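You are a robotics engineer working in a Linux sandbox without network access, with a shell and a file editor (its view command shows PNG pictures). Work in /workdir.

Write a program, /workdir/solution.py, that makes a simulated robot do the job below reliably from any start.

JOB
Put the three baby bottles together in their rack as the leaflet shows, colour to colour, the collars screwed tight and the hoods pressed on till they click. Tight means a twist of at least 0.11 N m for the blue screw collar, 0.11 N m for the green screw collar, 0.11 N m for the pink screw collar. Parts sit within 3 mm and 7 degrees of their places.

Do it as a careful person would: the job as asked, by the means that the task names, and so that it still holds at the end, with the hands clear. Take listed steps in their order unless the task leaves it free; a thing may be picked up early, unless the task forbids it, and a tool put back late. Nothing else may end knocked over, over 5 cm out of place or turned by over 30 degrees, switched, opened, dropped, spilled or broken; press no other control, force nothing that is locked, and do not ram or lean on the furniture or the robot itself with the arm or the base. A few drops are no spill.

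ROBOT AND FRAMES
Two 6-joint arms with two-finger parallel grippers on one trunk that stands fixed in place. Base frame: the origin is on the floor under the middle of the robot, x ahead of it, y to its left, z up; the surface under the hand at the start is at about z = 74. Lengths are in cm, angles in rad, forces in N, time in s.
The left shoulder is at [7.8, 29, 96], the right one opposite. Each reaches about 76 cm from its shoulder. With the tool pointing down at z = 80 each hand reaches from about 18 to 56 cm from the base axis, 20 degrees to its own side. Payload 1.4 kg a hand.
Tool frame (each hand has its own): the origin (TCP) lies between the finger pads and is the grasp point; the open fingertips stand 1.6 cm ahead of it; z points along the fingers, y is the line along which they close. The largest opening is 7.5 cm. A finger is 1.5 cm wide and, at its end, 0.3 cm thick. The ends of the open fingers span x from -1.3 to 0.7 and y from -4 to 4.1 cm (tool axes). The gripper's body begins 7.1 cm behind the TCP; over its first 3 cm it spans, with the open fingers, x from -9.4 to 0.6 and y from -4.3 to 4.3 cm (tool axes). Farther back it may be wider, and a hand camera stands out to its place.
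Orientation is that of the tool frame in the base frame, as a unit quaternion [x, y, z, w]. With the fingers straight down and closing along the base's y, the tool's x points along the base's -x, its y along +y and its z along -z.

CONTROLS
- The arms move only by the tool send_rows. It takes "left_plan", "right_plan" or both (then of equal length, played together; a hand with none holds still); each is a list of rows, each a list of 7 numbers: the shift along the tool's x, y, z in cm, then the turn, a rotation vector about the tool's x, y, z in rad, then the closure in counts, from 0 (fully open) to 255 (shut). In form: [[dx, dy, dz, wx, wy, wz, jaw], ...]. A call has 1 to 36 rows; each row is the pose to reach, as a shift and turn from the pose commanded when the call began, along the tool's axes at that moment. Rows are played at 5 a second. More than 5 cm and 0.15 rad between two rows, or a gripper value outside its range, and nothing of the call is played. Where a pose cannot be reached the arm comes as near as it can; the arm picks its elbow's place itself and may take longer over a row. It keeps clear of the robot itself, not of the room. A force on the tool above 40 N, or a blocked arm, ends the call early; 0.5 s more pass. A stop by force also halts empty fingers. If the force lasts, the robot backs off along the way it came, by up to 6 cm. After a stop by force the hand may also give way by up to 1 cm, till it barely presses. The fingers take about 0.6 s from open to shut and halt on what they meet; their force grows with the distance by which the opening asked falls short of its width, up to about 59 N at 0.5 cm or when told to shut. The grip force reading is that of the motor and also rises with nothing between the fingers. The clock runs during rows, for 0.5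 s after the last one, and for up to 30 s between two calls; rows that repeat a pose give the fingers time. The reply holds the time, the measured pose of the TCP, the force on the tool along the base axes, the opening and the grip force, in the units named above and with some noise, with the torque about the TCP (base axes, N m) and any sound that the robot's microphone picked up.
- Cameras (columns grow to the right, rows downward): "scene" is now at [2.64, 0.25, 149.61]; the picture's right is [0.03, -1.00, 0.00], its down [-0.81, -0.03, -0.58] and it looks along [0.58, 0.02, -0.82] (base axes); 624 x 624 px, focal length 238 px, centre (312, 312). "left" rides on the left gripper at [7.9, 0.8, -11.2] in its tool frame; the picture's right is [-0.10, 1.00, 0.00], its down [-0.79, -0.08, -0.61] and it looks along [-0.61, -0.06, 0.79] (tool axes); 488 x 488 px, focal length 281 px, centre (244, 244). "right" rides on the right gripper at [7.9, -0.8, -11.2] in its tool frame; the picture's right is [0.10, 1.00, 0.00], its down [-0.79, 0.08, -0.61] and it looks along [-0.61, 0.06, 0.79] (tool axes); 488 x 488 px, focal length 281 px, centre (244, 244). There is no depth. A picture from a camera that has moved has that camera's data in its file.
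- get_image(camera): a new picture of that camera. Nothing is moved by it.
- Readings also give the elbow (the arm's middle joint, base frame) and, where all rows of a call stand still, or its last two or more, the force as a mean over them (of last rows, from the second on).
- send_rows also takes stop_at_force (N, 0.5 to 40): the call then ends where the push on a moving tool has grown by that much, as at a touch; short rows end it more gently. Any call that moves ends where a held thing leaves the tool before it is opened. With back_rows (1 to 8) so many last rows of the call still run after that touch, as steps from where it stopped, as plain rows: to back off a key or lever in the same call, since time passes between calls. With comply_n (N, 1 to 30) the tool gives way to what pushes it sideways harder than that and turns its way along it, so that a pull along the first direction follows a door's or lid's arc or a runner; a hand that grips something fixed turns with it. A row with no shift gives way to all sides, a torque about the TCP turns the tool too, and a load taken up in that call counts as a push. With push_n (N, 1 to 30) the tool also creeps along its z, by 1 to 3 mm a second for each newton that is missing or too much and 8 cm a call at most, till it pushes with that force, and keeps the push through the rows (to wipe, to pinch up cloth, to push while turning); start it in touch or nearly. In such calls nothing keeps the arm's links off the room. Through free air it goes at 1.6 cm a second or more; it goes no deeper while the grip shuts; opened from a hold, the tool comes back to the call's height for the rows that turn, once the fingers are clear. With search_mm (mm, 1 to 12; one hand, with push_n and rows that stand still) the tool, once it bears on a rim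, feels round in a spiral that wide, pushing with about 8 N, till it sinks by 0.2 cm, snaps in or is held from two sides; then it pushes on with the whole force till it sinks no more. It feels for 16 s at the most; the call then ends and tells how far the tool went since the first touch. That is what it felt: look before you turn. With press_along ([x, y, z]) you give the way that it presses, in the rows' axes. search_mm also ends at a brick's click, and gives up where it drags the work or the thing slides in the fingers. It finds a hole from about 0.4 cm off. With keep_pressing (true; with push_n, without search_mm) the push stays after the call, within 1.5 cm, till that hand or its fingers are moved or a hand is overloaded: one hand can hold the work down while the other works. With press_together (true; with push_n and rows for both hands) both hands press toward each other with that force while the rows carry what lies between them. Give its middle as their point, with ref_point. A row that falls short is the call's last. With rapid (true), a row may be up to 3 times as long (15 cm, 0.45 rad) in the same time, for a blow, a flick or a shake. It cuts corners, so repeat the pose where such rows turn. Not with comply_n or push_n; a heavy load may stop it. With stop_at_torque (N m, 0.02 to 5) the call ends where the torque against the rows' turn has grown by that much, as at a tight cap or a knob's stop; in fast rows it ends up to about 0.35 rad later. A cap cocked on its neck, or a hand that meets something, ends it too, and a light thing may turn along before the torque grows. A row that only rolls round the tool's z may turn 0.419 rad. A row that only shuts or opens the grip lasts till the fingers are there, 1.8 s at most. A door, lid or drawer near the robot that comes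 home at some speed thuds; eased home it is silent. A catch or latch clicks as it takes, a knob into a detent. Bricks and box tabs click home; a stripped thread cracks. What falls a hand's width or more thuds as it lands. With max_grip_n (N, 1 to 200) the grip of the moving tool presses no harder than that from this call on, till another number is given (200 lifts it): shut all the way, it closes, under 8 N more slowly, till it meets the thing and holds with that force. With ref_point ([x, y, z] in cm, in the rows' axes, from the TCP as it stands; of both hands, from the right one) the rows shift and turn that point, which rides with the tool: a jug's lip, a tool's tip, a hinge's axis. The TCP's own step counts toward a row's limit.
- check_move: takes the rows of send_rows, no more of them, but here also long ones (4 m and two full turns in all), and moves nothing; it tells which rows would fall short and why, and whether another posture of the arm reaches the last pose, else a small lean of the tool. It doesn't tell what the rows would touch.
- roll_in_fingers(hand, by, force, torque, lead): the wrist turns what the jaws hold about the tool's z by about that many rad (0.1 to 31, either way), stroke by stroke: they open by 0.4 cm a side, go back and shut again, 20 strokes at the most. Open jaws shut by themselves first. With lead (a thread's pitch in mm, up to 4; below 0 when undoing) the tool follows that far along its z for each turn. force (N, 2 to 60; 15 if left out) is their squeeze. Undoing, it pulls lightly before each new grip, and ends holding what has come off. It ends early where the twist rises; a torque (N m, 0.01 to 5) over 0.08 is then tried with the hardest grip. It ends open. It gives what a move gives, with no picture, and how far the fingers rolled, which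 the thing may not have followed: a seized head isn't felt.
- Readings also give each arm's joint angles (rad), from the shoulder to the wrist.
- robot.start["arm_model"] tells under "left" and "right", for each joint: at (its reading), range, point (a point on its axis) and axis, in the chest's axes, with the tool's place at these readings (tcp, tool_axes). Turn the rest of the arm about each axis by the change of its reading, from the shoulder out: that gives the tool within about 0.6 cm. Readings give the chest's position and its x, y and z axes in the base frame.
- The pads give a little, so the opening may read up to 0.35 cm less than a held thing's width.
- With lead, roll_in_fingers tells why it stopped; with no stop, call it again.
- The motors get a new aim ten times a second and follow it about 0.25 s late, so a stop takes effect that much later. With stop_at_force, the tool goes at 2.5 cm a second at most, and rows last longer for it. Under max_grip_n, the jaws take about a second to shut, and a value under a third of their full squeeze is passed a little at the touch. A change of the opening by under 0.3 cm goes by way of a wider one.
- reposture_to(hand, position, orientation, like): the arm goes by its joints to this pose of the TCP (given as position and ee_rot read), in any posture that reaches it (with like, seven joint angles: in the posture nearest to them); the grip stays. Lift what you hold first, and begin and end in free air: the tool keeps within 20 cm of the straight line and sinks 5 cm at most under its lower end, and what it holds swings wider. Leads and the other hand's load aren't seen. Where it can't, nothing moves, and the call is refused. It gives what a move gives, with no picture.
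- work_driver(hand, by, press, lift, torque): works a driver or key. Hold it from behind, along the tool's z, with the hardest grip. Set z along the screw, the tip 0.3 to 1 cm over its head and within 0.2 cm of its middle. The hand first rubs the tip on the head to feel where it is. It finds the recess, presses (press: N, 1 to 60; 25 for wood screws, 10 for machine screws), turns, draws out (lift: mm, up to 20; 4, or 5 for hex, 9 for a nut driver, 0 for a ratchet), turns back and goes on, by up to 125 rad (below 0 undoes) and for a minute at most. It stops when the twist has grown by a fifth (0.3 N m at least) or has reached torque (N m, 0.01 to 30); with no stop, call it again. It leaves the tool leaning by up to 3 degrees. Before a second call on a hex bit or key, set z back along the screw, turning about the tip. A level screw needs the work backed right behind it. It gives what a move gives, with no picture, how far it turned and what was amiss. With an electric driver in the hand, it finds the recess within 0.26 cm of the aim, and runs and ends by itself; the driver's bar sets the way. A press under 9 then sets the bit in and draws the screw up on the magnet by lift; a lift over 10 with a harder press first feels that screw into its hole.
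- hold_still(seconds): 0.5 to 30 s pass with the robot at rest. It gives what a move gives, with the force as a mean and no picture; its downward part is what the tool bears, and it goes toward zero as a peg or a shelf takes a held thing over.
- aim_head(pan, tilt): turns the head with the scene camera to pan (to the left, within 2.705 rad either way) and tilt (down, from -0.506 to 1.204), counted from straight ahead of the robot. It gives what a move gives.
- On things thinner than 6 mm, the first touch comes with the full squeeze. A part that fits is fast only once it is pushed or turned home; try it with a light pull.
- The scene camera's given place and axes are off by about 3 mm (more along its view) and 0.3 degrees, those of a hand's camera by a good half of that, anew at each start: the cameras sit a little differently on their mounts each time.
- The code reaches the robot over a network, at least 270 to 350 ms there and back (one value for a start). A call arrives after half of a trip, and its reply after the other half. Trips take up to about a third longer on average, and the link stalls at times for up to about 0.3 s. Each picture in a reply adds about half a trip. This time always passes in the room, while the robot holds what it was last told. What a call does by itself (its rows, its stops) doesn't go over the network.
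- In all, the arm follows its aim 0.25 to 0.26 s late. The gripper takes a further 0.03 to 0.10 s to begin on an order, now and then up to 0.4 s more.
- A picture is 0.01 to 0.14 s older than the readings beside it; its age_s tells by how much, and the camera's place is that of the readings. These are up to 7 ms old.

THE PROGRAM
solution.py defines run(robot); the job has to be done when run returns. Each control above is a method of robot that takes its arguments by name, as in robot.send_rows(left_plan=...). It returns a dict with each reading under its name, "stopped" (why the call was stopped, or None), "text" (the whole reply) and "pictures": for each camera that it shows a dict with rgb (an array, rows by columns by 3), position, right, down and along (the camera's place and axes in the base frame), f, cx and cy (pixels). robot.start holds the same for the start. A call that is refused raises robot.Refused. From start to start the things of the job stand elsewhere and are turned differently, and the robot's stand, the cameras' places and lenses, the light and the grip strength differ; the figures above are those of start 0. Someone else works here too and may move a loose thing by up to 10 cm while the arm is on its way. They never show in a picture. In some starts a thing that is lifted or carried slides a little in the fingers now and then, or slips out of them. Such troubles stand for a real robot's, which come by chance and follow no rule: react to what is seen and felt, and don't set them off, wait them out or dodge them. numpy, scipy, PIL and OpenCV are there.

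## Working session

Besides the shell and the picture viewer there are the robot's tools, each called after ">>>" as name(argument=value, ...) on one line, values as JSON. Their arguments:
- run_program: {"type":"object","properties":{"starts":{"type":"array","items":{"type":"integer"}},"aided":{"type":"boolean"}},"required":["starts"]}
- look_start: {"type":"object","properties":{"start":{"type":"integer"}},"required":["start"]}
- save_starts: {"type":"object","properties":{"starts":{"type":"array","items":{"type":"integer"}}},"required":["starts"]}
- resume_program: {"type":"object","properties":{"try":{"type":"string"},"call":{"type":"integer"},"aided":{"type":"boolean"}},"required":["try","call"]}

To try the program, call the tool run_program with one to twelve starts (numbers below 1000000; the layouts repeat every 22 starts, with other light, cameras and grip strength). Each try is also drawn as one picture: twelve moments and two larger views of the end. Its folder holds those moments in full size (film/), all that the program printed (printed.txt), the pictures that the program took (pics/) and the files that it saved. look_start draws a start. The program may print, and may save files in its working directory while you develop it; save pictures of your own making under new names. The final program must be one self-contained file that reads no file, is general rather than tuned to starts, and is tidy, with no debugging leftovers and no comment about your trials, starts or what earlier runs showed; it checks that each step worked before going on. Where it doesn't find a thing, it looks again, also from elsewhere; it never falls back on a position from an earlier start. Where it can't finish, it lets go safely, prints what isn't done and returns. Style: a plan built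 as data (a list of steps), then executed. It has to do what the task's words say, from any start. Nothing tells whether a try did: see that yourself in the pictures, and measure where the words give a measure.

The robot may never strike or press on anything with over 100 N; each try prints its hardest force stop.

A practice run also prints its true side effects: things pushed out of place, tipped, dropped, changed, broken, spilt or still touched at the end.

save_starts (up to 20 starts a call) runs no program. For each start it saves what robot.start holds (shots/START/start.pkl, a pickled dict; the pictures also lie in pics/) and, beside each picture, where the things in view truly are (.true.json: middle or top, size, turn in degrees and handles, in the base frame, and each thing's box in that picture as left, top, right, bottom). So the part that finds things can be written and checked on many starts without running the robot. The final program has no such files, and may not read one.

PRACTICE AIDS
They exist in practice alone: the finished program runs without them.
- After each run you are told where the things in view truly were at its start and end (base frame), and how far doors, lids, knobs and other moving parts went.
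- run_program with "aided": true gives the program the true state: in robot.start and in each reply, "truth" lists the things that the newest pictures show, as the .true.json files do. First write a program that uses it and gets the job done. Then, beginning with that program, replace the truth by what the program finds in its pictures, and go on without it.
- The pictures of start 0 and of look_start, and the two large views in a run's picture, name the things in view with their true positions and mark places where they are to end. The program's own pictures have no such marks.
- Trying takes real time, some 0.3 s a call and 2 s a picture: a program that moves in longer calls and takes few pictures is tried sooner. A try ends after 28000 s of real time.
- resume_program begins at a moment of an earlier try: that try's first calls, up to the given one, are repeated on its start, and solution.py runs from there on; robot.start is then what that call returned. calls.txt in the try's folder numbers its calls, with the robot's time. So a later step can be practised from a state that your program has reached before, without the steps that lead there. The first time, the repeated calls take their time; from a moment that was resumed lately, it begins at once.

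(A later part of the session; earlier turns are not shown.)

```bash
cd /workdir && cat src/80_job.py src/90_run.py
```

```text
# ---------------------------------------------------------------------------
# The skills: finding, picking, putting, screwing and pressing, each with its check.
# ---------------------------------------------------------------------------

PARTS = Counter([(kind, colour if kind in ("bottle", "collar", "hood") else None)
                 for kind in ("collar", "hood", "insert", "bottle", "teat", "tube") for colour in COLOURS])

# What each part rests on, and how high above the foot of that.
SEATS = {"tube": ("bottle", 2.0), "insert": ("tube", 8.07), "teat": ("tube", 7.97), "collar": ("bottle", 9.3), "hood": ("collar", 1.95)}
THREAD_DEPTH = 0.65

# Rounds of pictures by either hand: a point (from the rack, toward the hand's own side), distance, lean and side.
ROUNDS = [
    [(-7, 10, 40, 0, 0), (-8, 42, 40, 0, 0), (20, 40, 40, 10, 0), (8, 22, 38, 20, 0), (0, 10, 42, 50, 25)],
    [(-14, 22, 30, -10, 0), (-10, 50, 30, 0, -30), (12, 48, 30, 20, -30), (22, 34, 30, 40, 30), (10, 8, 30, 35, 0)],
]
CLOSE_LOOKS = [(34, 5, 0), (30, 30, 35), (30, 30, -35)]

# The rim that a part has to pass: its height over the seat, the leeway there, and the height below which the part is in.
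Rim = namedtuple("Rim", "height leeway passed")
RIMS = {"bottle": Rim(2.0, 0.3, 1.62), "tube": Rim(2.2, 0.5, 2.7), "insert": Rim(0.85, 0.16, 0.45),
        "teat": Rim(1.8, 0.2, 0.45), "collar": Rim(1.8, 0.25, 0.35), "hood": Rim(0.7, 0.2, 0.42)}
DIPS, WRIGGLE_PRESS = 8, 2

# How far from a shoulder the squat parts can be gripped, and how they are dragged from farther away.
FARTHEST = {"collar": 69.0, "hood": 69.5}
FINGERTIP = np.array([0, 0, 1.6])
DRAG, DRAG_PRESS, NEAREST_DRAG = 6.0, 3, 50

# Spreads of a pose (cm and rad) after what may have happened to it.
SURVEYED = np.array([0.45, 0.45, 0.12, 0.07, 0.07, 0.07])
NUDGED = np.array([0.25, 0.25, 0.05, 0.04, 0.04, 0.05])
LET_GO = np.array([0.14, 0.14, 0.2, 0.015, 0.015, 0.001])
COCKED = np.array([0.3, 0.3, 0.5, 0.2, 0.2, 0.001])
SEATED = np.array([0.1, 0.1, 0.02, 0.004, 0.004, 0.001])
PINCHED = np.array([0.12, 0.1, 0.12, 0.035, 0.025, 0.035])
CARRIED = np.array([0.02, 0.015, 0.02, 0.005, 0.005, 0.005])
SLID = np.array([0.4, 0.1, 0.4, 0.06, 0.17, 0.06])

GRIPS = {"bottle": 40, "tube": 22, "insert": 35, "teat": 35, "collar": 40, "hood": 35}
SCREW_GRIP, SCREW_PRESS, TIGHT_TWIST = 45, 16, 0.25
HOOD_PRESSES = (8, 14, 20, 26)


def change(a, b, height):
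    """How far the point at this height on the axis lies apart in two poses, and how far the axes are turned."""
    return norm(pos(a @ shift(0, 0, height)) - pos(b @ shift(0, 0, height))), angle_between(a[:3, 2], b[:3, 2])


class Job:
    def __init__(self, robot):
        self.robot, self.world = robot, World(robot)
        self.stacks = {colour: {} for colour in COLOURS}
        self.last_seen = None

    # Finding.

    def survey(self):
        world = self.world
        for arm in world.arms:
            world.park(arm)
        for pan, tilt in ((0, 1.0), (0.25, 0.85), (-0.25, 0.85)):
            self.robot.aim_head(pan=pan, tilt=tilt)
            view = world.view()
            if world.furnish(view):
                return self.search([view])
        raise Trouble("the rack is not to be seen")

    def loose(self):
        return [thing for thing in self.world.things if thing.kind in SHAPES and not thing.seated and not thing.holder]

    def missing(self):
        return PARTS - Counter((thing.kind, thing.colour) for thing in self.world.things)

    def search(self, views):
        """Look for the parts that are missing or turn out to have moved: first where one was last seen, then all over the table."""
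        world, rack = self.world, pos(self.world.rack.local)
        tours = [[(arm, rack + [x, y * arm.side, 0], far, lean, turn * arm.side) for arm in world.arms for x, y, far, lean, turn in looks]
                 for looks in ROUNDS]
        if self.last_seen is not None:
            spot = self.last_seen * [1, 1, 0] + TABLE * UP
            tours.insert(0, [(world.nearer_arm(spot), spot, *look) for look in CLOSE_LOOKS])
        self.last_seen = None
        for tour in tours:
            expected, found = Counter(), Counter()
            with world.keeping_high():
                for arm, *look in tour:
                    world.park(arm.partner)
                    if fit := world.peer(arm, *look):
                        views = views[-15:] + [fit.view]
                        expected.update(fit.count)
                        found.update({thing: count * fit.support[thing] for thing, count in fit.count.items()})
            for thing in self.loose():
                if expected[thing] > 25 and found[thing] < 0.4 * expected[thing]:
                    world.things.remove(thing)
            finder = Finder(views, world.furniture, world.things, world.spots(0.6))
            for (kind, colour), count in self.missing().items():
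                for thing in finder.find(kind, colour, count, 0.36 if tour is tours[-1] else 0.42):
                    world.add(thing, world.leeway(thing, SURVEYED))
            if not self.missing():
                return

    def forget(self, thing, trouble):
        self.last_seen = thing.middle()
        if thing.holder:
            thing.holder.held = None
        self.world.things.remove(thing)
        raise Trouble(f"the {thing} {trouble}")

    def finder_round(self, thing, views, radius):
        steps = np.arange(-radius, radius + 0.1, 0.5)
        return Finder(views, self.world.furniture, [other for other in self.world.things if other is not thing and not other.holder],
                      thing.middle() + grid(steps, steps, [0]))

    def relocate(self, thing, pose):
        thing.local = pose
        self.world.estimate.reset(thing, thing.scatter(self.world.leeway(thing, NUDGED)))

    def inspect(self, thing):
        """From one side, a part that lies may look like one that stands on its head: make it out from three."""
        world, arm = self.world, self.world.nearer_arm(thing.middle())
        world.park(arm.partner)
        thing.inspections += 1
        if views := [fit.view for turn in (-45, 0, 45) if (fit := world.peer(arm, thing.middle(), 21, 35, turn))]:
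            for match in self.finder_round(thing, views, 2.5).find(thing.kind, thing.colour, 1, 0.42):
                self.relocate(thing, match.local)

    def seek(self, thing, view, radius, least):
        """Move a thing to a clearly better match within radius, if there is one. Returns the score where it then lies."""
        finder = self.finder_round(thing, [view], radius)
        for match in finder.find(thing.kind, thing.colour, 1, max(least, finder.score(thing, [view]) + 0.02 + 0.05 * thing.inspections)):
            apart, turned = change(thing.local, match.local, thing.shape.height / 2)
            if apart > 0.8 or (turned < rad(150) and (apart > 0.4 or turned > rad(10))):
                self.relocate(thing, match.local)
            finder.known.remove(match)
        return finder.score(thing, [view])

    def confirm(self, arm, thing):
        """Look at a loose part from close by: do it and its neighbours lie as expected?"""
        world = self.world
        before = {other: other.local for other in self.loose()}
        fit = world.look(arm, thing, world.leeway(thing, NUDGED), either_way=thing.inspections < 2)
        if fit.support[thing] < 0.85 and self.seek(thing, fit.view, 2, 0.36) < 0.33 and self.seek(thing, fit.view, 13, 0.45) < 0.33:
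            self.forget(thing, "is not where it was")
        for other in before:
            if other is not thing and fit.count[other] > 20 and fit.support[other] < 0.35:
                self.seek(other, fit.view, 13, 0.5)
        apart, turned = change(before[thing], thing.local, thing.shape.height / 2)
        if turned > rad(35):
            self.inspect(thing)
        return apart < 1 and turned < rad(10) and all(norm(pos(pose) - pos(other.local)) < 2 for other, pose in before.items())

    # Taking a part to its seat.

    def seat_of(self, kind, colour):
        if kind == "bottle":
            return shift(pos(self.world.rack.local @ shift(0, (1 - COLOURS.index(colour)) * RING_PITCH, PLATE.height)))
        under, height = SEATS[kind]
        stack = self.stacks[colour]
        top = [part for part in stack.values() if part.kind != kind][-1]
        return shift(*(stack[under].middle() + top.middle())[:2] / 2, stack[under].local[2, 3] + height)

    def sits(self, thing, colour, above=0.4):
        """Whether a part stands on its seat, or at most so far above it."""
        miss = thing.point(thing.shape.ball[0]) - pos(self.seat_of(thing.kind, colour)) - thing.shape.ball[0] * UP
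        return norm(miss[:2]) < 0.7 and -0.8 < miss[2] < above and angle_between(thing.pose()[:3, 2], UP) < rad(8 + 2 * above)

    def planner(self, thing, colour):
        return Planner(self.world, thing, self.seat_of(thing.kind, colour), list(self.stacks[colour].values()))

    def part_for(self, kind, colour):
        """The part that goes to this seat; like parts are shared out so that their ways are easy."""
        def candidates():
            return [thing for thing in self.world.things if thing.kind == kind and thing.colour in (None, colour) and not thing.seated]

        if not candidates() or self.last_seen is not None:
            self.search([])
        things = candidates()
        if not things:
            raise Trouble(f"no {kind} was found for the {colour} bottle")
        if len(things) == 1:
            return things[0]
        seats = [colour] + [other for other in COLOURS if other != colour and kind not in self.stacks[other] and SEATS[kind][0] in self.stacks[other]]
        costs = [[min(self.planner(thing, seat).cheapest()[0], 15) for thing in things] for seat in seats[:len(things)]]
        return things[linear_sum_assignment(np.multiply(costs, [[1.1]] + [[1]] * (len(costs) - 1)))[1][0]]

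    def seat(self, kind, colour):
        thing = self.part_for(kind, colour)
        if not thing.holder and abs(angle_between(thing.pose()[:3, 2], UP) - rad(STANCES[kind][0][0])) > rad(30):
            self.inspect(thing)
        for _ in range(14):
            far = 0 if thing.holder else norm((thing.middle() - self.world.nearer_arm(thing.middle()).base)[:2])
            leg = far < FARTHEST.get(kind, np.inf) and self.planner(thing, colour).first_leg()
            if not leg and far < NEAREST_DRAG:
                raise Trouble(f"no grip takes the {thing} to its seat")
            if not leg:
                self.draw_near(thing)
            elif not thing.holder:
                self.pick(thing, leg)
            elif not leg.final:
                self.set_down(thing, leg)
            elif self.set_in(thing, leg, colour):
                self.stacks[colour][kind] = thing
                return
        raise Trouble(f"the {thing} does not get to its seat")

    def put_aside(self, thing):
        for _ in range(6):
            leg = Planner(self.world, thing).first_leg()
            if not leg:
                break
            if not thing.holder:
                self.pick(thing, leg)
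            elif self.set_down(thing, leg):
                return
        raise Trouble(f"the {thing} does not get to a free spot")

    def secure(self, kind, colour):
        """Move the parts that could roll over the table's edge farther in, before anything stirs them."""
        for thing in list(self.world.things):
            ball = inv(self.world.rack.local) @ thing.pose() @ shift(0, 0, thing.shape.ball[0]) if thing.kind == kind else None
            if thing.kind == kind and ball[0, 3] < FRONT_EDGE + 2.5 and abs(ball[2, 2]) < 0.8:
                self.put_aside(thing)

    def draw_near(self, thing):
        """Drag a part toward the robot with shut fingertips that bear on the far side of its top."""
        world, arm = self.world, self.world.nearer_arm(thing.middle())
        out = unit((thing.middle() - arm.base) * [1, 1, 0])

        def goal(choice, back=0, height=0):
            share, lean, spin, roll = choice.T
            points = apply(thing.pose(), np.vstack([thing.shape.rims, thing.shape.skin]))
            crown = points[points[:, 2] > points[:, 2].max() - 0.7]
            top = np.r_[(crown.min(0) + crown.max(0))[:2] / 2, crown[:, 2].max() + 0.3 + height]
            return (shift(top + np.multiply.outer(share * ((crown - top) @ out).max() - back, out)) @ rot(2, np.arctan2(out[1], out[0]) + spin)
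                    @ rot(1, np.pi - lean) @ rot(2, roll) @ shift(-FINGERTIP))

        def choose(rolls):
            choices = grid(np.linspace(0.2, 1.15, 15), rad(np.arange(35, 82, 3)), rad(np.arange(-8, 9, 4)), rolls)
            q, margin = arm.solve(np.array([goal(choices), goal(choices, DRAG), goal(choices, 0, 2.5), goal(choices, 1, 3.5)]))
            able = margin.min(0) > 0.03
            if not able.any():
                raise Trouble(f"the {thing} is out of reach")
            return choices[able][(hindrance(world, arm, q[:, able], 0, [thing]) + choices[able, :2] @ [-4.5, 3]).argmin()]

        choice = choose(rad([-90, 90]))
        world.park(arm.partner)
        world.travel(arm, goal(choice, 1, 3.5), 0)
        if not self.confirm(arm, thing):
            return
        choice = choose(choice[3:])
        arm.follow(arm.straight(goal(choice, 0, 1.5)))
        arm.settle(goal(choice, 0, 1.5), 0.25, 0.6, 2)
        world.look(arm, thing, world.leeway(thing, 0.2 * NUDGED))
        arm.dip(FINGERTIP, [1.5, 2.0])
        arm.sweep(arm.solve(np.array([goal(choice, back) for back in np.linspace(0, DRAG, 13)]))[0], DRAG_PRESS)
        arm.relax()
        arm.withdraw(4 * UP)
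        thing.local = shift(-0.7 * DRAG * out) @ thing.local
        world.look(arm, thing, world.leeway(thing, np.r_[2, 2, NUDGED[2:]]))
        self.confirm(arm, thing)

    def spread_for(self, arm, tools, width, ignore):
        """An opening that leaves the fingers room both to the part and to its neighbours."""
        q = arm.solve(np.array(tools)[:, None])[0]
        return min(np.minimum(OPEN, opening(width) + np.array([0, 0.35, 0.7])),
                   key=lambda spread: hindrance(self.world, arm, q, spread, ignore)[0] + 2 * crowding((spread - width) / 2))

    def pick(self, thing, leg):
        world, arm = self.world, leg.arm

        def goal(back=np.inf):
            tool = thing.pose() @ leg.grip
            way = approach(tool, apply(thing.pose(), thing.shape.rims))
            return shift(way * min(1, back / norm(way))) @ tool

        world.park(arm.partner)
        world.travel(arm, goal(), self.spread_for(arm, [goal(0), goal(1.5), goal(3)], leg.width, [thing]))
        if not self.confirm(arm, thing):
            return
        arm.follow(arm.straight(goal(1.2)))
        before = thing.local
        if world.look(arm, thing, world.leeway(thing, 0.2 * NUDGED)).support[thing] < 0.3 or change(before, thing.local, leg.grip[2, 3])[0] > 0.8:
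            return arm.withdraw(pos(goal()) - pos(arm.tool()))
        arm.follow(arm.straight(goal(0), 0.5), free=False)
        arm.settle(goal(0), 0.15, 0.12, 2, free=False)
        arm.close(GRIPS[thing.kind])
        if not leg.width - 0.42 < arm.width < leg.width + 0.5:
            arm.open(opening(max(leg.width, arm.width)))
            arm.withdraw(pos(goal()) - pos(arm.tool()))
            self.forget(thing, "was missed by the fingers")
        world.attach(arm, thing, PINCHED)
        arm.doubt = leg.doubt
        arm.withdraw(LIFT * UP)
        self.check_hold(arm, fresh=True)

    def check_hold(self, arm, before=None, fresh=False):
        """See that the part is still between the fingers, and how it sits there; whether that is as before."""
        thing = arm.held
        before = thing.local if before is None else before
        for _ in range(2):
            support = self.world.look(arm, thing, CARRIED, (SLID, 2.5 * SLID), either_way=fresh).support[thing]
            if arm.width < max(0.3, 0.45 * arm.gripped):
                self.forget(thing, "slipped out of the fingers")
            if support > 0.4:
                apart, turned = change(before, thing.local, thing.shape.height / 2)
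                return apart < 0.5 and turned < rad(7)
        raise Trouble(f"the {thing} cannot be made out in the fingers")

    def release(self, arm, pose, spread):
        """Let go of a part that will come to rest at pose, and lift the hand clear of it."""
        thing = arm.held
        arm.open(self.spread_for(arm, [arm.tool()], arm.width + 0.1, [other for other in self.world.things if other.seated and
                                                                      norm((other.middle() - thing.middle())[:2]) < 2]))
        self.world.detach(arm, pose, spread)
        arm.withdraw((apply(pose, thing.shape.rims)[:, 2].max() + 3.2 - arm.tool()[2, 3]) * UP)

    def set_down(self, thing, leg):
        world, arm = self.world, leg.arm
        world.travel(arm, shift(LIFT * UP) @ leg.target @ inv(thing.local))
        if self.check_hold(arm):
            arm.follow(arm.straight(shift(leg.fall * UP) @ leg.target @ inv(thing.local), 0.7), free=False)
            self.release(arm, leg.rest, world.leeway(Thing(thing.kind, leg.rest), NUDGED))
        return not thing.holder

    def set_in(self, thing, leg, colour):
        """Lower a part into its seat and let go; whether it then sits there."""
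        world, arm, planned = self.world, leg.arm, thing.local
        first, *others = STATIONS[thing.kind]

        def goal(back, height):
            return over_seat(self.seat_of(thing.kind, colour) @ leg.target @ inv(thing.local), back, height)

        world.travel(arm, goal(*first))
        arm.work = thing
        for station in others:
            if not self.check_hold(arm, planned):
                return False
            arm.follow(arm.straight(goal(*station), 1.5))
        if not self.enter(thing, leg, colour, goal):
            arm.withdraw(first[1] * UP)
            if self.check_hold(arm, planned):
                raise Trouble(f"the {thing} does not go into its seat")
            return False
        self.release(arm, self.seat_of(thing.kind, colour), LET_GO)
        return self.check_seat(arm, thing, colour)

    def check_seat(self, arm, thing, colour):
        """See that a part has stayed in its seat, in case of doubt from two more sides."""
        world, seat = self.world, self.seat_of(thing.kind, colour)
        for turn in (None, 30, -30):
            if turn:
                thing.local = seat
                world.estimate.reset(thing, thing.scatter(LET_GO))
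                world.peer(arm, thing.middle(), 20, 45, turn)
            fit = world.look(arm, thing, 0 * LET_GO, (COCKED, 2 * COCKED))
            support, aslant = fit.support[thing], turn or angle_between(fit.view.eye - thing.middle(), UP) > rad(30)
            if thing.clicked or (aslant and support > 0.3 and self.sits(thing, colour)):
                self.fasten(thing, seat[2, 3])
                return True
        if support <= 0.3:
            self.forget(thing, "did not stay in its seat")
        return False

    def enter(self, thing, leg, colour, goal):
        """Dip a part where the opening is likeliest, wriggle it while that gets it deeper, and begin anew after a miss; whether it went in."""
        arm, rim, hover, planned = leg.arm, RIMS[thing.kind], STATIONS[thing.kind][-1][1], thing.local
        sight = unit(arm.tool()[:2, :3] @ [-0.61, 0, 0.79])
        spots = grid(*[np.linspace(-1, 1, 35)] * 2)
        odds = (1 + (spots @ sight / 0.4) ** 2 + (spots @ (sight[::-1] * [1, -1]) / 0.2) ** 2) ** -3
        takes = np.exp(-(norm(spots - spots[:, None]) / rim.leeway) ** 2)

        def offset():
            return thing.point(0) - pos(self.seat_of(thing.kind, colour))

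        self.check_hold(arm)
        for _ in range(DIPS):
            aim, (way, turn) = np.r_[spots[(takes @ odds).argmax()], 0], arm.arc(pos(thing.local))
            for _ in range(2):
                before = offset()
                arm.settle(shift(aim + way * (hover - rim.height)) @ goal(0, rim.height), 0.45 * rim.leeway, 0.35, 5, pos(thing.local), way)
                if norm(offset() - before) < 0.6:
                    break
                self.check_hold(arm)
            tried, lowest = offset() - way * (offset()[2] - rim.height), max(leg.fall, rim.height - 0.8) - 0.2
            arm.dip(pos(thing.local), offset()[2] - np.linspace(rim.height + 0.15, lowest, 3 if rim.height - lowest > 0.7 else 2))
            height = np.inf
            while True:
                steady = self.check_hold(arm, planned)
                if thing.clicked or self.sits(thing, colour, max(rim.passed, leg.fall + 0.25)):
                    if steady and offset()[2] > leg.fall + 0.4:
                        arm.follow(arm.straight(shift(tried * [1, 1, 0]) @ goal(0, leg.fall + 0.1), 0.5), free=False)
                    return True
                if not steady:
                    return False
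                if offset()[2] > height - 0.25 or norm(offset()[:2]) > 0.8:
                    break
                height = offset()[2]
                arm.wriggle(shift(aim if height > rim.height - 0.3 else 0 * aim) @ goal(0, max(height - 1.2, leg.fall)), WRIGGLE_PRESS)
            odds *= 1 - 0.8 * takes[norm(spots - tried[:2]).argmin()]
            arm.follow(arm.q + np.outer([0.6, 1], turn) * (hover - offset()[2]), rest=0)
        return False

    def fasten(self, thing, height):
        thing.local, thing.seated = shift(*thing.point(thing.shape.ball[0])[:2], height), True
        self.world.estimate.reset(thing, thing.scatter(SEATED))

    # Working on a seated part.

    def stance_at(self, colour, kind, grips, width, spans):
        """The easiest of these grips on a seated part, with an arm and a run of spins that turns clockwise."""
        world, stack, choices = self.world, self.stacks[colour], []
        for arm in world.arms:
            for grip in grips:
                q, costs = effort(arm, shift(pos(stack[kind].local) + np.outer([0, 5], UP))[:, None] @ rot(2, SPINS) @ grip)
                costs += hindrance(world, arm, q, width, list(stack.values()))
                for span in spans:
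                    runs = np.arange(len(SPINS))[:, None] - np.arange(span)
                    worth = costs[runs].max(1) + costs[runs].mean(1) + 100 / span
                    choices.append((worth.min(), arm, grip, runs[worth.argmin()] * SPINS[1]))
        cost, arm, grip, spins = min(choices, key=lambda choice: choice[0])
        if np.isinf(cost):
            raise Trouble(f"no hand gets at the {colour} {kind}")
        world.park(arm.partner)
        return arm, grip, spins

    def screw(self, kind, colour):
        """Turn the collar stroke by stroke, pressing so that the bottle stays put, till it is down and twice resists."""
        world, collar, spread = self.world, self.stacks[colour][kind], 6.8
        arm, grip, spins = self.stance_at(colour, kind, pinch_pose(1.45, 0.7, rad(np.arange(0, 49, 8))), spread, (10, 13, 16, 19, 22))

        def goal(spin, height=0):
            return shift(pos(collar.local) + height * UP) @ rot(2, spin) @ grip

        world.travel(arm, goal(spins[0], 5), spread)
        world.look(arm)
        arm.follow(arm.straight(goal(spins[0])))
        firm, home = 0, self.seat_of(kind, colour)[2, 3] - THREAD_DEPTH
        for _ in range(int(2 * np.pi * 4.5 / (spins[0] - spins[-1]))):
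            if firm >= 2:
                arm.follow(arm.straight(goal(spins[0], 5)))
                world.look(arm, collar, [0.03, 0.03, 0.3, 0.005, 0.005, 0])
                if collar.local[2, 3] < home + 0.05 + 0.1 * min(firm, 5):
                    self.fasten(collar, home)
                    return arm.withdraw(2 * UP)
                arm.follow(arm.straight(goal(spins[0])))
            world.look(arm, collar, [0.03, 0.03, 0.15, 0.005, 0.005, 0])
            arm.settle(goal(spins[0]), 0.15, 0.25, 2)
            arm.close(SCREW_GRIP)
            if abs(arm.width - 2 * collar.shape.radius) > 0.6:
                raise Trouble(f"the fingers missed the {collar}")
            arm.sweep(arm.solve(goal(spins))[0], SCREW_PRESS)
            firm = firm + 1 if arm.torque[2] > TIGHT_TWIST else 0
            arm.relax()
            arm.open(spread)
            arm.follow(arm.solve(goal(spins[::-1]))[0])
        raise Trouble(f"the {collar} does not come tight")

    def press(self, kind, colour):
        """Push on the top of the hood with shut fingertips, harder and harder, till it clicks."""
        world, hood = self.world, self.stacks[colour][kind]
        if hood.clicked:
            return
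        grips = pinch_pose(hood.shape.height, 1.6, rad(np.arange(0, 49, 8))) @ shift(-0.5, 0, 0)
        arm, grip, (spin,) = self.stance_at(colour, kind, grips, 0, (1,))

        def goal(height):
            return shift(pos(hood.local) + height * UP) @ rot(2, spin) @ grip

        world.travel(arm, goal(4), 0)
        arm.work = hood
        world.look(arm)
        arm.follow(arm.straight(goal(1.3)))
        arm.settle(goal(1.3), 0.15, 0.3, 2)
        arm.follow(arm.straight(goal(0), 0.4), free=False)
        q, last = arm.solve(goal(-0.2))[0], 0
        for force in HOOD_PRESSES:
            if not hood.clicked:
                arm.follow([q] * 4, np.outer(np.linspace(last, force, 5)[1:], arm.load(q, -UP)), free=False)
                last = force
        arm.withdraw(4 * UP)
        if not hood.clicked:
            raise Trouble(f"the {hood} does not click home")

    def let_go(self, arm):
        """Lower a part by feel onto a free patch of the table, and open the fingers there."""
        world, spots = self.world, self.world.spots(3, margin=-4)
        out = spots - arm.base
        (q,), costs = effort(arm, shift(spots + 3 * UP)[None] @ rot(2, np.arctan2(out[:, 1], out[:, 0])) @ rot(1, np.pi - 0.3))
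        low = q[(costs - 2 * world.clearances(arm, q, OPEN)[:, 1:].min(1, initial=FAR)).argmin()]
        world.park(arm.partner)
        world.travel(arm, low - 0.3 * SHOULDER)
        arm.dip(np.zeros(3), np.arange(1, arm.tool()[2, 3] - TABLE - 2.2, 0.8))
        arm.open(OPEN)
        self.last_seen = pos(arm.tool())
        world.things.remove(arm.held)
        arm.held = None
        arm.withdraw(10 * UP)

    def free_hands(self):
        """After trouble: set down what is still held, open the fingers and lift the hands off the work."""
        for arm in self.world.arms:
            if arm.held:
                with suppress(Trouble):
                    arm.close(GRIPS[arm.held.kind])
                    self.check_hold(arm)
                    self.put_aside(arm.held)
            if arm.held:
                self.let_go(arm)
            elif arm.tool()[2, 3] < TABLE + 20:
                if arm.jaw == 255:
                    arm.open(opening(arm.width))
                arm.withdraw(5 * UP)

    def finish(self):
        for arm in self.world.arms:
            self.world.park(arm)
# ---------------------------------------------------------------------------
# The plan, in the leaflet's order, and its execution.
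# ---------------------------------------------------------------------------

Step = namedtuple("Step", "skill kind colour")
LAYERS = [("seat", "bottle"), ("seat", "tube"), ("seat", "insert"), ("seat", "teat"),
          ("seat", "collar"), ("screw", "collar"), ("seat", "hood"), ("press", "hood")]
PLAN = [Step("secure", "tube", None)] + [Step(skill, kind, colour) for skill, kind in LAYERS for colour in COLOURS]
ATTEMPTS = 6


def attempt(job, skill, *arguments):
    """Carry out one skill; returns what went wrong, or None."""
    try:
        getattr(job, skill)(*arguments)
    except (Trouble, job.robot.Refused) as trouble:
        return trouble


def execute(job, plan):
    """Work through the plan; a step that fails twice is put off till the end of its layer. Returns the steps not done."""
    waiting, failures, undone = list(plan), Counter(), []
    while waiting:
        step = waiting.pop(0)
        if any(other.colour == step.colour for other in undone):
            undone.append(step)
        elif trouble := attempt(job, *step):
            print(f"{step.skill} {step.kind} ({step.colour}): {trouble}")
            failures[step] += 1
            if attempt(job, "free_hands"):
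                attempt(job, "free_hands")
            if failures[step] == ATTEMPTS:
                undone.append(step)
            else:
                waiting.insert(0 if failures[step] % 2 else sum(other[:2] == step[:2] for other in waiting), step)
    return undone


def run(robot):
    job = Job(robot)
    trouble = attempt(job, "survey")
    if trouble:
        print(f"survey: {trouble}")
    undone = execute(job, PLAN) if job.world.furniture else PLAN
    attempt(job, "finish")
    for step in undone:
        print(f"not done: {step.skill} {step.kind} ({step.colour})")
```

```bash
cd /workdir && cat src/60_world.py
```

```text
# ---------------------------------------------------------------------------
# The world: the things, the room round them and ways that keep clear of both.
# ---------------------------------------------------------------------------

PLATFORM = Thing("platform", shift(3.5, 0, 60), pieces=[Piece(Slab(25, 88, 30))])
ON_TABLE = np.array([1, 1, 0.02, 0.003, 0.003, 0.02])
FRONT_EDGE, FAR = -22.3, 4.0


class World:
    def __init__(self, robot):
        self.robot = robot
        self.estimate = Estimate()
        self.arms = [Arm(robot, "left", 1), Arm(robot, "right", -1)]
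        self.arms[0].partner, self.arms[1].partner = self.arms[::-1]
        self.head = Mount()
        self.things, self.furniture, self.room, self.walls = [], [], [PLATFORM], []
        self.floor = TABLE
        self.random = np.random.default_rng(0)
        self.estimate.reset(self.head, np.r_[0.3, 0.3, 0.4, rad([0.3] * 3)])
        for arm in self.arms:
            self.estimate.reset(arm, arm.error_prior())
            self.estimate.reset(arm.mount, np.r_[0.14, 0.14, 0.28, rad([0.17] * 3)])

    def add(self, thing, spread):
        self.things.append(thing)
        self.estimate.reset(thing, thing.scatter(spread))
        return thing

    def leeway(self, thing, spread):
        """The spread as it goes for a loose part: on the level, its height and its tilt are known."""
        return spread * ([1, 1, 0.2, 0.1, 0.1, 1] if on_the_level(thing.shape, thing.local, self.furniture) else 1)

    def furnish(self, view):
        """Find the rack, the two boards and the leaflet, and fence off the side wall; whether the rack was seen."""
        rings = [Piece(RING, (0, (1 - k) * RING_PITCH, 0), colour) for k, colour in enumerate(COLOURS)]
        rack = Thing("rack", shift(48, 0, TABLE), pieces=[Piece(PLATE)] + rings)
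        if find_flat(view, rack, 26) < 0.2:
            return False
        self.rack = self.add(rack, 0.3 * ON_TABLE)
        self.furniture = [rack]
        for side in (1, -1):
            posts = [Piece(POST, (k * POST_PITCH, 0, 0)) for k in (-1, 0, 1) if side > 0]
            board = Thing("board", rack.local @ shift(0, 30 * side, 0), pieces=[Piece(BOARD, body="board")] + posts)
            if find_flat(view, board, 10) > 0.2:
                self.furniture.append(self.add(board, 0.3 * ON_TABLE))
        fit = Fit(view, self.things, self.estimate)
        fit.refine((2, 2))
        fit.commit()
        self.walls = [(np.array([0, -1.0, 0]), -rack.local[1, 3] - 63)]
        self.leaflet = Thing("leaflet", rack.local @ shift(19.5, 0, 0.2) @ rot(1, rad(-61)) @ shift(15, 0, 0), pieces=[Piece(LEAFLET)])
        find_flat(view, self.leaflet, 18, 0.35)
        self.room.append(self.leaflet)
        return True

    def nearer_arm(self, point):
        return min(self.arms, key=lambda arm: norm(point - arm.base))

    def spots(self, step, margin=0):
        """Points all over the table round the furniture, but for those behind the leaflet."""
        spots = apply(self.rack.local, grid(np.arange(FRONT_EDGE - 1.6 * margin, 35 + margin, step), np.arange(-62 - 4 * margin, 62 + 3 * margin, step), [0]))
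        behind = apply(inv(self.leaflet.local), spots)
        return spots[(behind[:, 0] < -LEAFLET.half[0] - 0.5) | (abs(behind[:, 1]) > LEAFLET.half[1] + 1)]

    def view(self, arm=None):
        name = arm.name if arm else "scene"
        if arm:
            arm.age(self.estimate)
        return View(self.robot.get_image(camera=name)["pictures"][name], arm.mount if arm else self.head, arm)

    def align(self, view, doubted):
        """Fit a hand's picture; the doubted thing and others whose places are vague are searched for on their own."""
        fit = Fit(view, self.things, self.estimate)
        vague = [thing for thing in fit.things if thing is doubted or (thing.kind in SHAPES and len(fit.outlines[thing][0]) > 12 and
                 np.trace(self.estimate.of(thing)[:3, :3]) * view.scale(thing.middle()) ** 2 > 25)]
        if np.trace(self.estimate.of(view.mount)) > 0.05:
            fit.find_mount()
        fit.find_hand()
        fit.refine((4, 3), leave_out=vague)
        for thing in vague:
            fit.find_thing(thing)
        fit.refine((3, 3))
        fit.trace()
        fit.refine((2, 2), least=0.3)
        return fit

    def second_guess(self, fit, doubted, item, cov, merit, flip=np.eye(4)):
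        """Fit the picture again with item freer by cov, or the doubted thing flipped, and keep that fit if it is clearly better."""
        found, before = fit.total, self.estimate.cov.copy()
        fit.nudge(-found)
        if doubted:
            doubted.local = doubted.local @ flip
        self.estimate.loosen(item, cov)
        wider = self.align(fit.view, doubted)
        if merit(wider) > merit(fit) + 0.12:
            return wider
        wider.nudge(-wider.total)
        if doubted:
            doubted.local = doubted.local @ inv(flip)
        self.estimate.cov = before
        fit.nudge(found)
        return fit

    def look(self, arm, thing=None, spread=None, wider=(), either_way=False):
        """Correct the estimate by a picture. A thing may have moved by spread; if it matches poorly, by a wider one, or it is upside down."""
        def match(fit):
            return fit.support[thing]

        if thing:
            self.estimate.loosen(thing, thing.scatter(spread))
        fit = self.align(self.view(arm), thing)
        if fit.quality() < 0.7:
            cov = 0.5 * arm.error_prior() + np.diag(np.r_[np.zeros(21), [0.4] * 3, [0.02] * 3] ** 2)
            fit = self.second_guess(fit, thing, arm, cov, Fit.quality)
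        if either_way and match(fit) < 0.8 and abs(unit(thing.middle() - fit.view.eye) @ thing.pose()[:3, 2]) < np.cos(rad(25)):
            fit = self.second_guess(fit, thing, thing, thing.scatter(spread), match, shift(0, 0, thing.shape.height) @ rot(0, np.pi))
        for spread, enough in zip(wider, (0.78, 0.5)):
            if match(fit) < enough:
                fit = self.second_guess(fit, thing, thing, thing.scatter(spread), match)
        fit.commit()
        return fit

    @contextmanager
    def keeping_high(self):
        """While parts are unaccounted for, the hands stay above the height of the tallest."""
        for arm in self.arms:
            self.park(arm)
        self.floor = TABLE + SHAPES["bottle"].height
        try:
            yield
        finally:
            self.floor = TABLE

    def clearances(self, arm, q, width, held=None, ignore=()):
        """Gaps (cm) at the postures q: a column for the floor and one for each obstacle near; held are points in the tool's frame."""
        fingers = finger_points(FINGER_POINTS, width)
        hand = np.vstack([fingers, arm.spheres[:, :3]] + ([] if held is None else [held]))
        centres, sizes = arm.links(q)
        points = np.concatenate([apply(arm.tool(q), hand), centres], 1)
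        radii = np.r_[np.zeros(len(fingers)), arm.spheres[:, 3], np.zeros(len(hand) - len(fingers) - len(arm.spheres)), sizes]
        gaps = [(points[..., 2] - self.floor - radii).min(1)]
        gaps += [(points @ normal - offset - radii * np.where(radii > 4, 1.5, 1)).min(1) for normal, offset in self.walls]
        low, high = points.min((0, 1)), points.max((0, 1))
        for thing in self.things + self.room:
            if thing.holder or thing in ignore:
                continue
            gap = np.full(len(q), FAR)
            for piece in thing.pieces:
                shape, pose = piece.shape, thing.pose() @ piece.offset
                middle = apply(pose, shape.middle[None])[0]
                box = (abs(axes(pose)) @ shape.half if isinstance(shape, Slab) else shape.reach) + FAR
                if (middle + box + 6.5 > low).all() and (middle - box - 6.5 < high).all():
                    which, point = np.nonzero(abs(points[..., 2] - middle[2]) - radii < np.max(box * UP))
                    near = (abs(points[which, point] - middle) - radii[point, None] < box).all(1)
                    which, point = which[near], point[near]
                    column = gaps[0] if thing in self.furniture and piece is thing.pieces[0] else gap
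                    np.minimum.at(column, which, shape.distance(apply(inv(pose), points[which, point])) - radii[point])
            if gap.min() < FAR:
                gaps.append(gap)
        return np.minimum(np.stack(gaps, 1), FAR)

    def apart(self, arm, q):
        """The gap between an arm at the postures q and the other arm."""
        def bulk(arm, q):
            centres, sizes = arm.links(q)
            hand = apply(forward(arm.base, q), np.array([[0, 0, -1], [-4.4, 0, -7], [-4.4, 0, -14], [7, 0, -12]]))
            return np.concatenate([centres, hand], -2), np.r_[sizes, 5, 7, 4, 3.5]

        (mine, r), (theirs, s) = bulk(arm, q), bulk(arm.partner, arm.partner.q)
        return (norm(mine[:, :, None] - theirs) - r[:, None] - s).min((1, 2))

    def route(self, arm, goal, width):
        """Joint waypoints to goal that keep the arm and what it holds clear of everything."""
        held = apply(arm.held.local, arm.held.shape.skin) if arm.held else None
        ends = self.clearances(arm, np.array([arm.q, goal]), width, held).min(1)

        def shortfall(way):
            way = np.vstack([arm.q, way])
            counts = [int(abs((b - a) * [60, 50, 45, 25, 20, 12]).sum() / 2.5) + 2 for a, b in zip(way[:-1], way[1:])]
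            q = np.vstack([np.linspace(a, b, n) for a, b, n in zip(way[:-1], way[1:], counts)])
            tcp = pos(forward(arm.base, q))
            needed = np.minimum(2.5, np.minimum(ends[0] + 0.2 * norm(tcp - tcp[0]), ends[1] + 0.2 * norm(tcp - tcp[-1])) - 0.25)
            gaps = np.minimum(self.clearances(arm, q, width, held).min(1), self.apart(arm, q) - 1)
            return max((needed - gaps).max(), 0)

        def raised(q, height):
            lifted, margin = arm.solve(shift(0, 0, height) @ arm.tool(q))
            return lifted if margin > 0.05 else q - height / 55 * np.array([0, 1, 0, 0, 0, 0])

        ways = [[goal]]
        for a, b in sorted(grid([0, 4, 8, 13, 19], [0, 4, 8, 13, 19]).tolist(), key=sum)[1:]:
            ways.append([raised(arm.q, a)] * (a > 0) + [raised(goal, b)] * (b > 0) + [goal])
        for _ in range(40):
            a, b = raised(arm.q, self.random.uniform(3, 15)), raised(goal, self.random.uniform(3, 15))
            via = (a + b) / 2 + self.random.normal(size=6) * [0.15, 0.3, 0.3, 0.3, 0.3, 0.5] - [0, 0.25, 0, 0, 0, 0]
            ways.append([a, np.clip(via, JOINT_LOW + [0, 0.1, 0.6, 0.1, 0.1, 0.1], JOINT_HIGH - 0.1), b, goal])
        tried = []
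        for way in ways:
            tried.append(shortfall(way))
            if tried[-1] == 0:
                return way
        if min(tried) > 0.7:
            raise Trouble("no free way was found")
        return ways[int(np.argmin(tried))]

    def travel(self, arm, goal, width=None):
        """Go to a posture (or a pose of the tool) by a free way, the fingers opening to width meanwhile."""
        if goal.ndim == 2:
            goal, margin = arm.solve(goal)
            if margin < 0:
                raise Trouble("the place is out of reach")
        arm.anchor()
        path = arm.joint_path(self.route(arm, goal, max(arm.width, width or 0)))
        jaws = None if width is None else [arm.jaw] * (len(path) // 3) + [arm.jaw_for(width)] * (len(path) - len(path) // 3)
        arm.follow(path, jaws=jaws)

    def park(self, arm):
        posture = np.array([0.1 * arm.side, -0.45, 1.55, 1.35, 0, 0])
        if abs(arm.q - posture).max() > 0.1:
            self.travel(arm, posture)

    def peer(self, arm, target, far, lean, turn):
        """Look at a point from about this distance, lean and side (degrees); None if no free posture does that."""
        choices = grid(np.arange(-20, 71, 5), np.arange(-60, 61, 15), far * np.array([0.85, 1, 1.15]))
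        out, camera = target - arm.base, np.array([7.9, 0.8 * arm.side, -11.2])
        tools = (shift(target) @ rot(2, np.arctan2(out[1], out[0]) + rad(choices[:, 1])) @ rot(1, np.pi - rad(choices[:, 0]))
                 @ shift(-camera - choices[:, 2:] * unit(np.array([-0.3, -0.03 * arm.side, 0.95]))))
        q, margin = arm.solve(tools)
        order = np.argsort(abs(choices - [lean, turn, far]) @ [1, 0.7, 115 / far])
        for k in order[(margin[order] > 0.1) & (tools[order, 2, 3] > TABLE + 10)]:
            if self.clearances(arm, q[k:k + 1], OPEN).min() > 3.5 and self.apart(arm, q[k:k + 1])[0] > 3:
                with suppress(Trouble):
                    self.travel(arm, q[k], OPEN)
                return self.look(arm)

    def attach(self, arm, thing, spread):
        """A part goes with the fingers, which have pushed it to their middle."""
        local = inv(arm.tool()) @ thing.local
        thing.local = shift(0, local[1, 2] * (pos(local) @ local[:3, 2]) - local[1, 3], 0) @ local
        thing.holder, thing.inspections, arm.held, arm.gripped = arm, 0, thing, arm.width
        self.estimate.reset(thing, thing.scatter(spread))

    def detach(self, arm, pose, spread):
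        thing = arm.held
        thing.local, thing.holder, arm.held = pose, None, None
        self.estimate.reset(thing, thing.scatter(spread))
```

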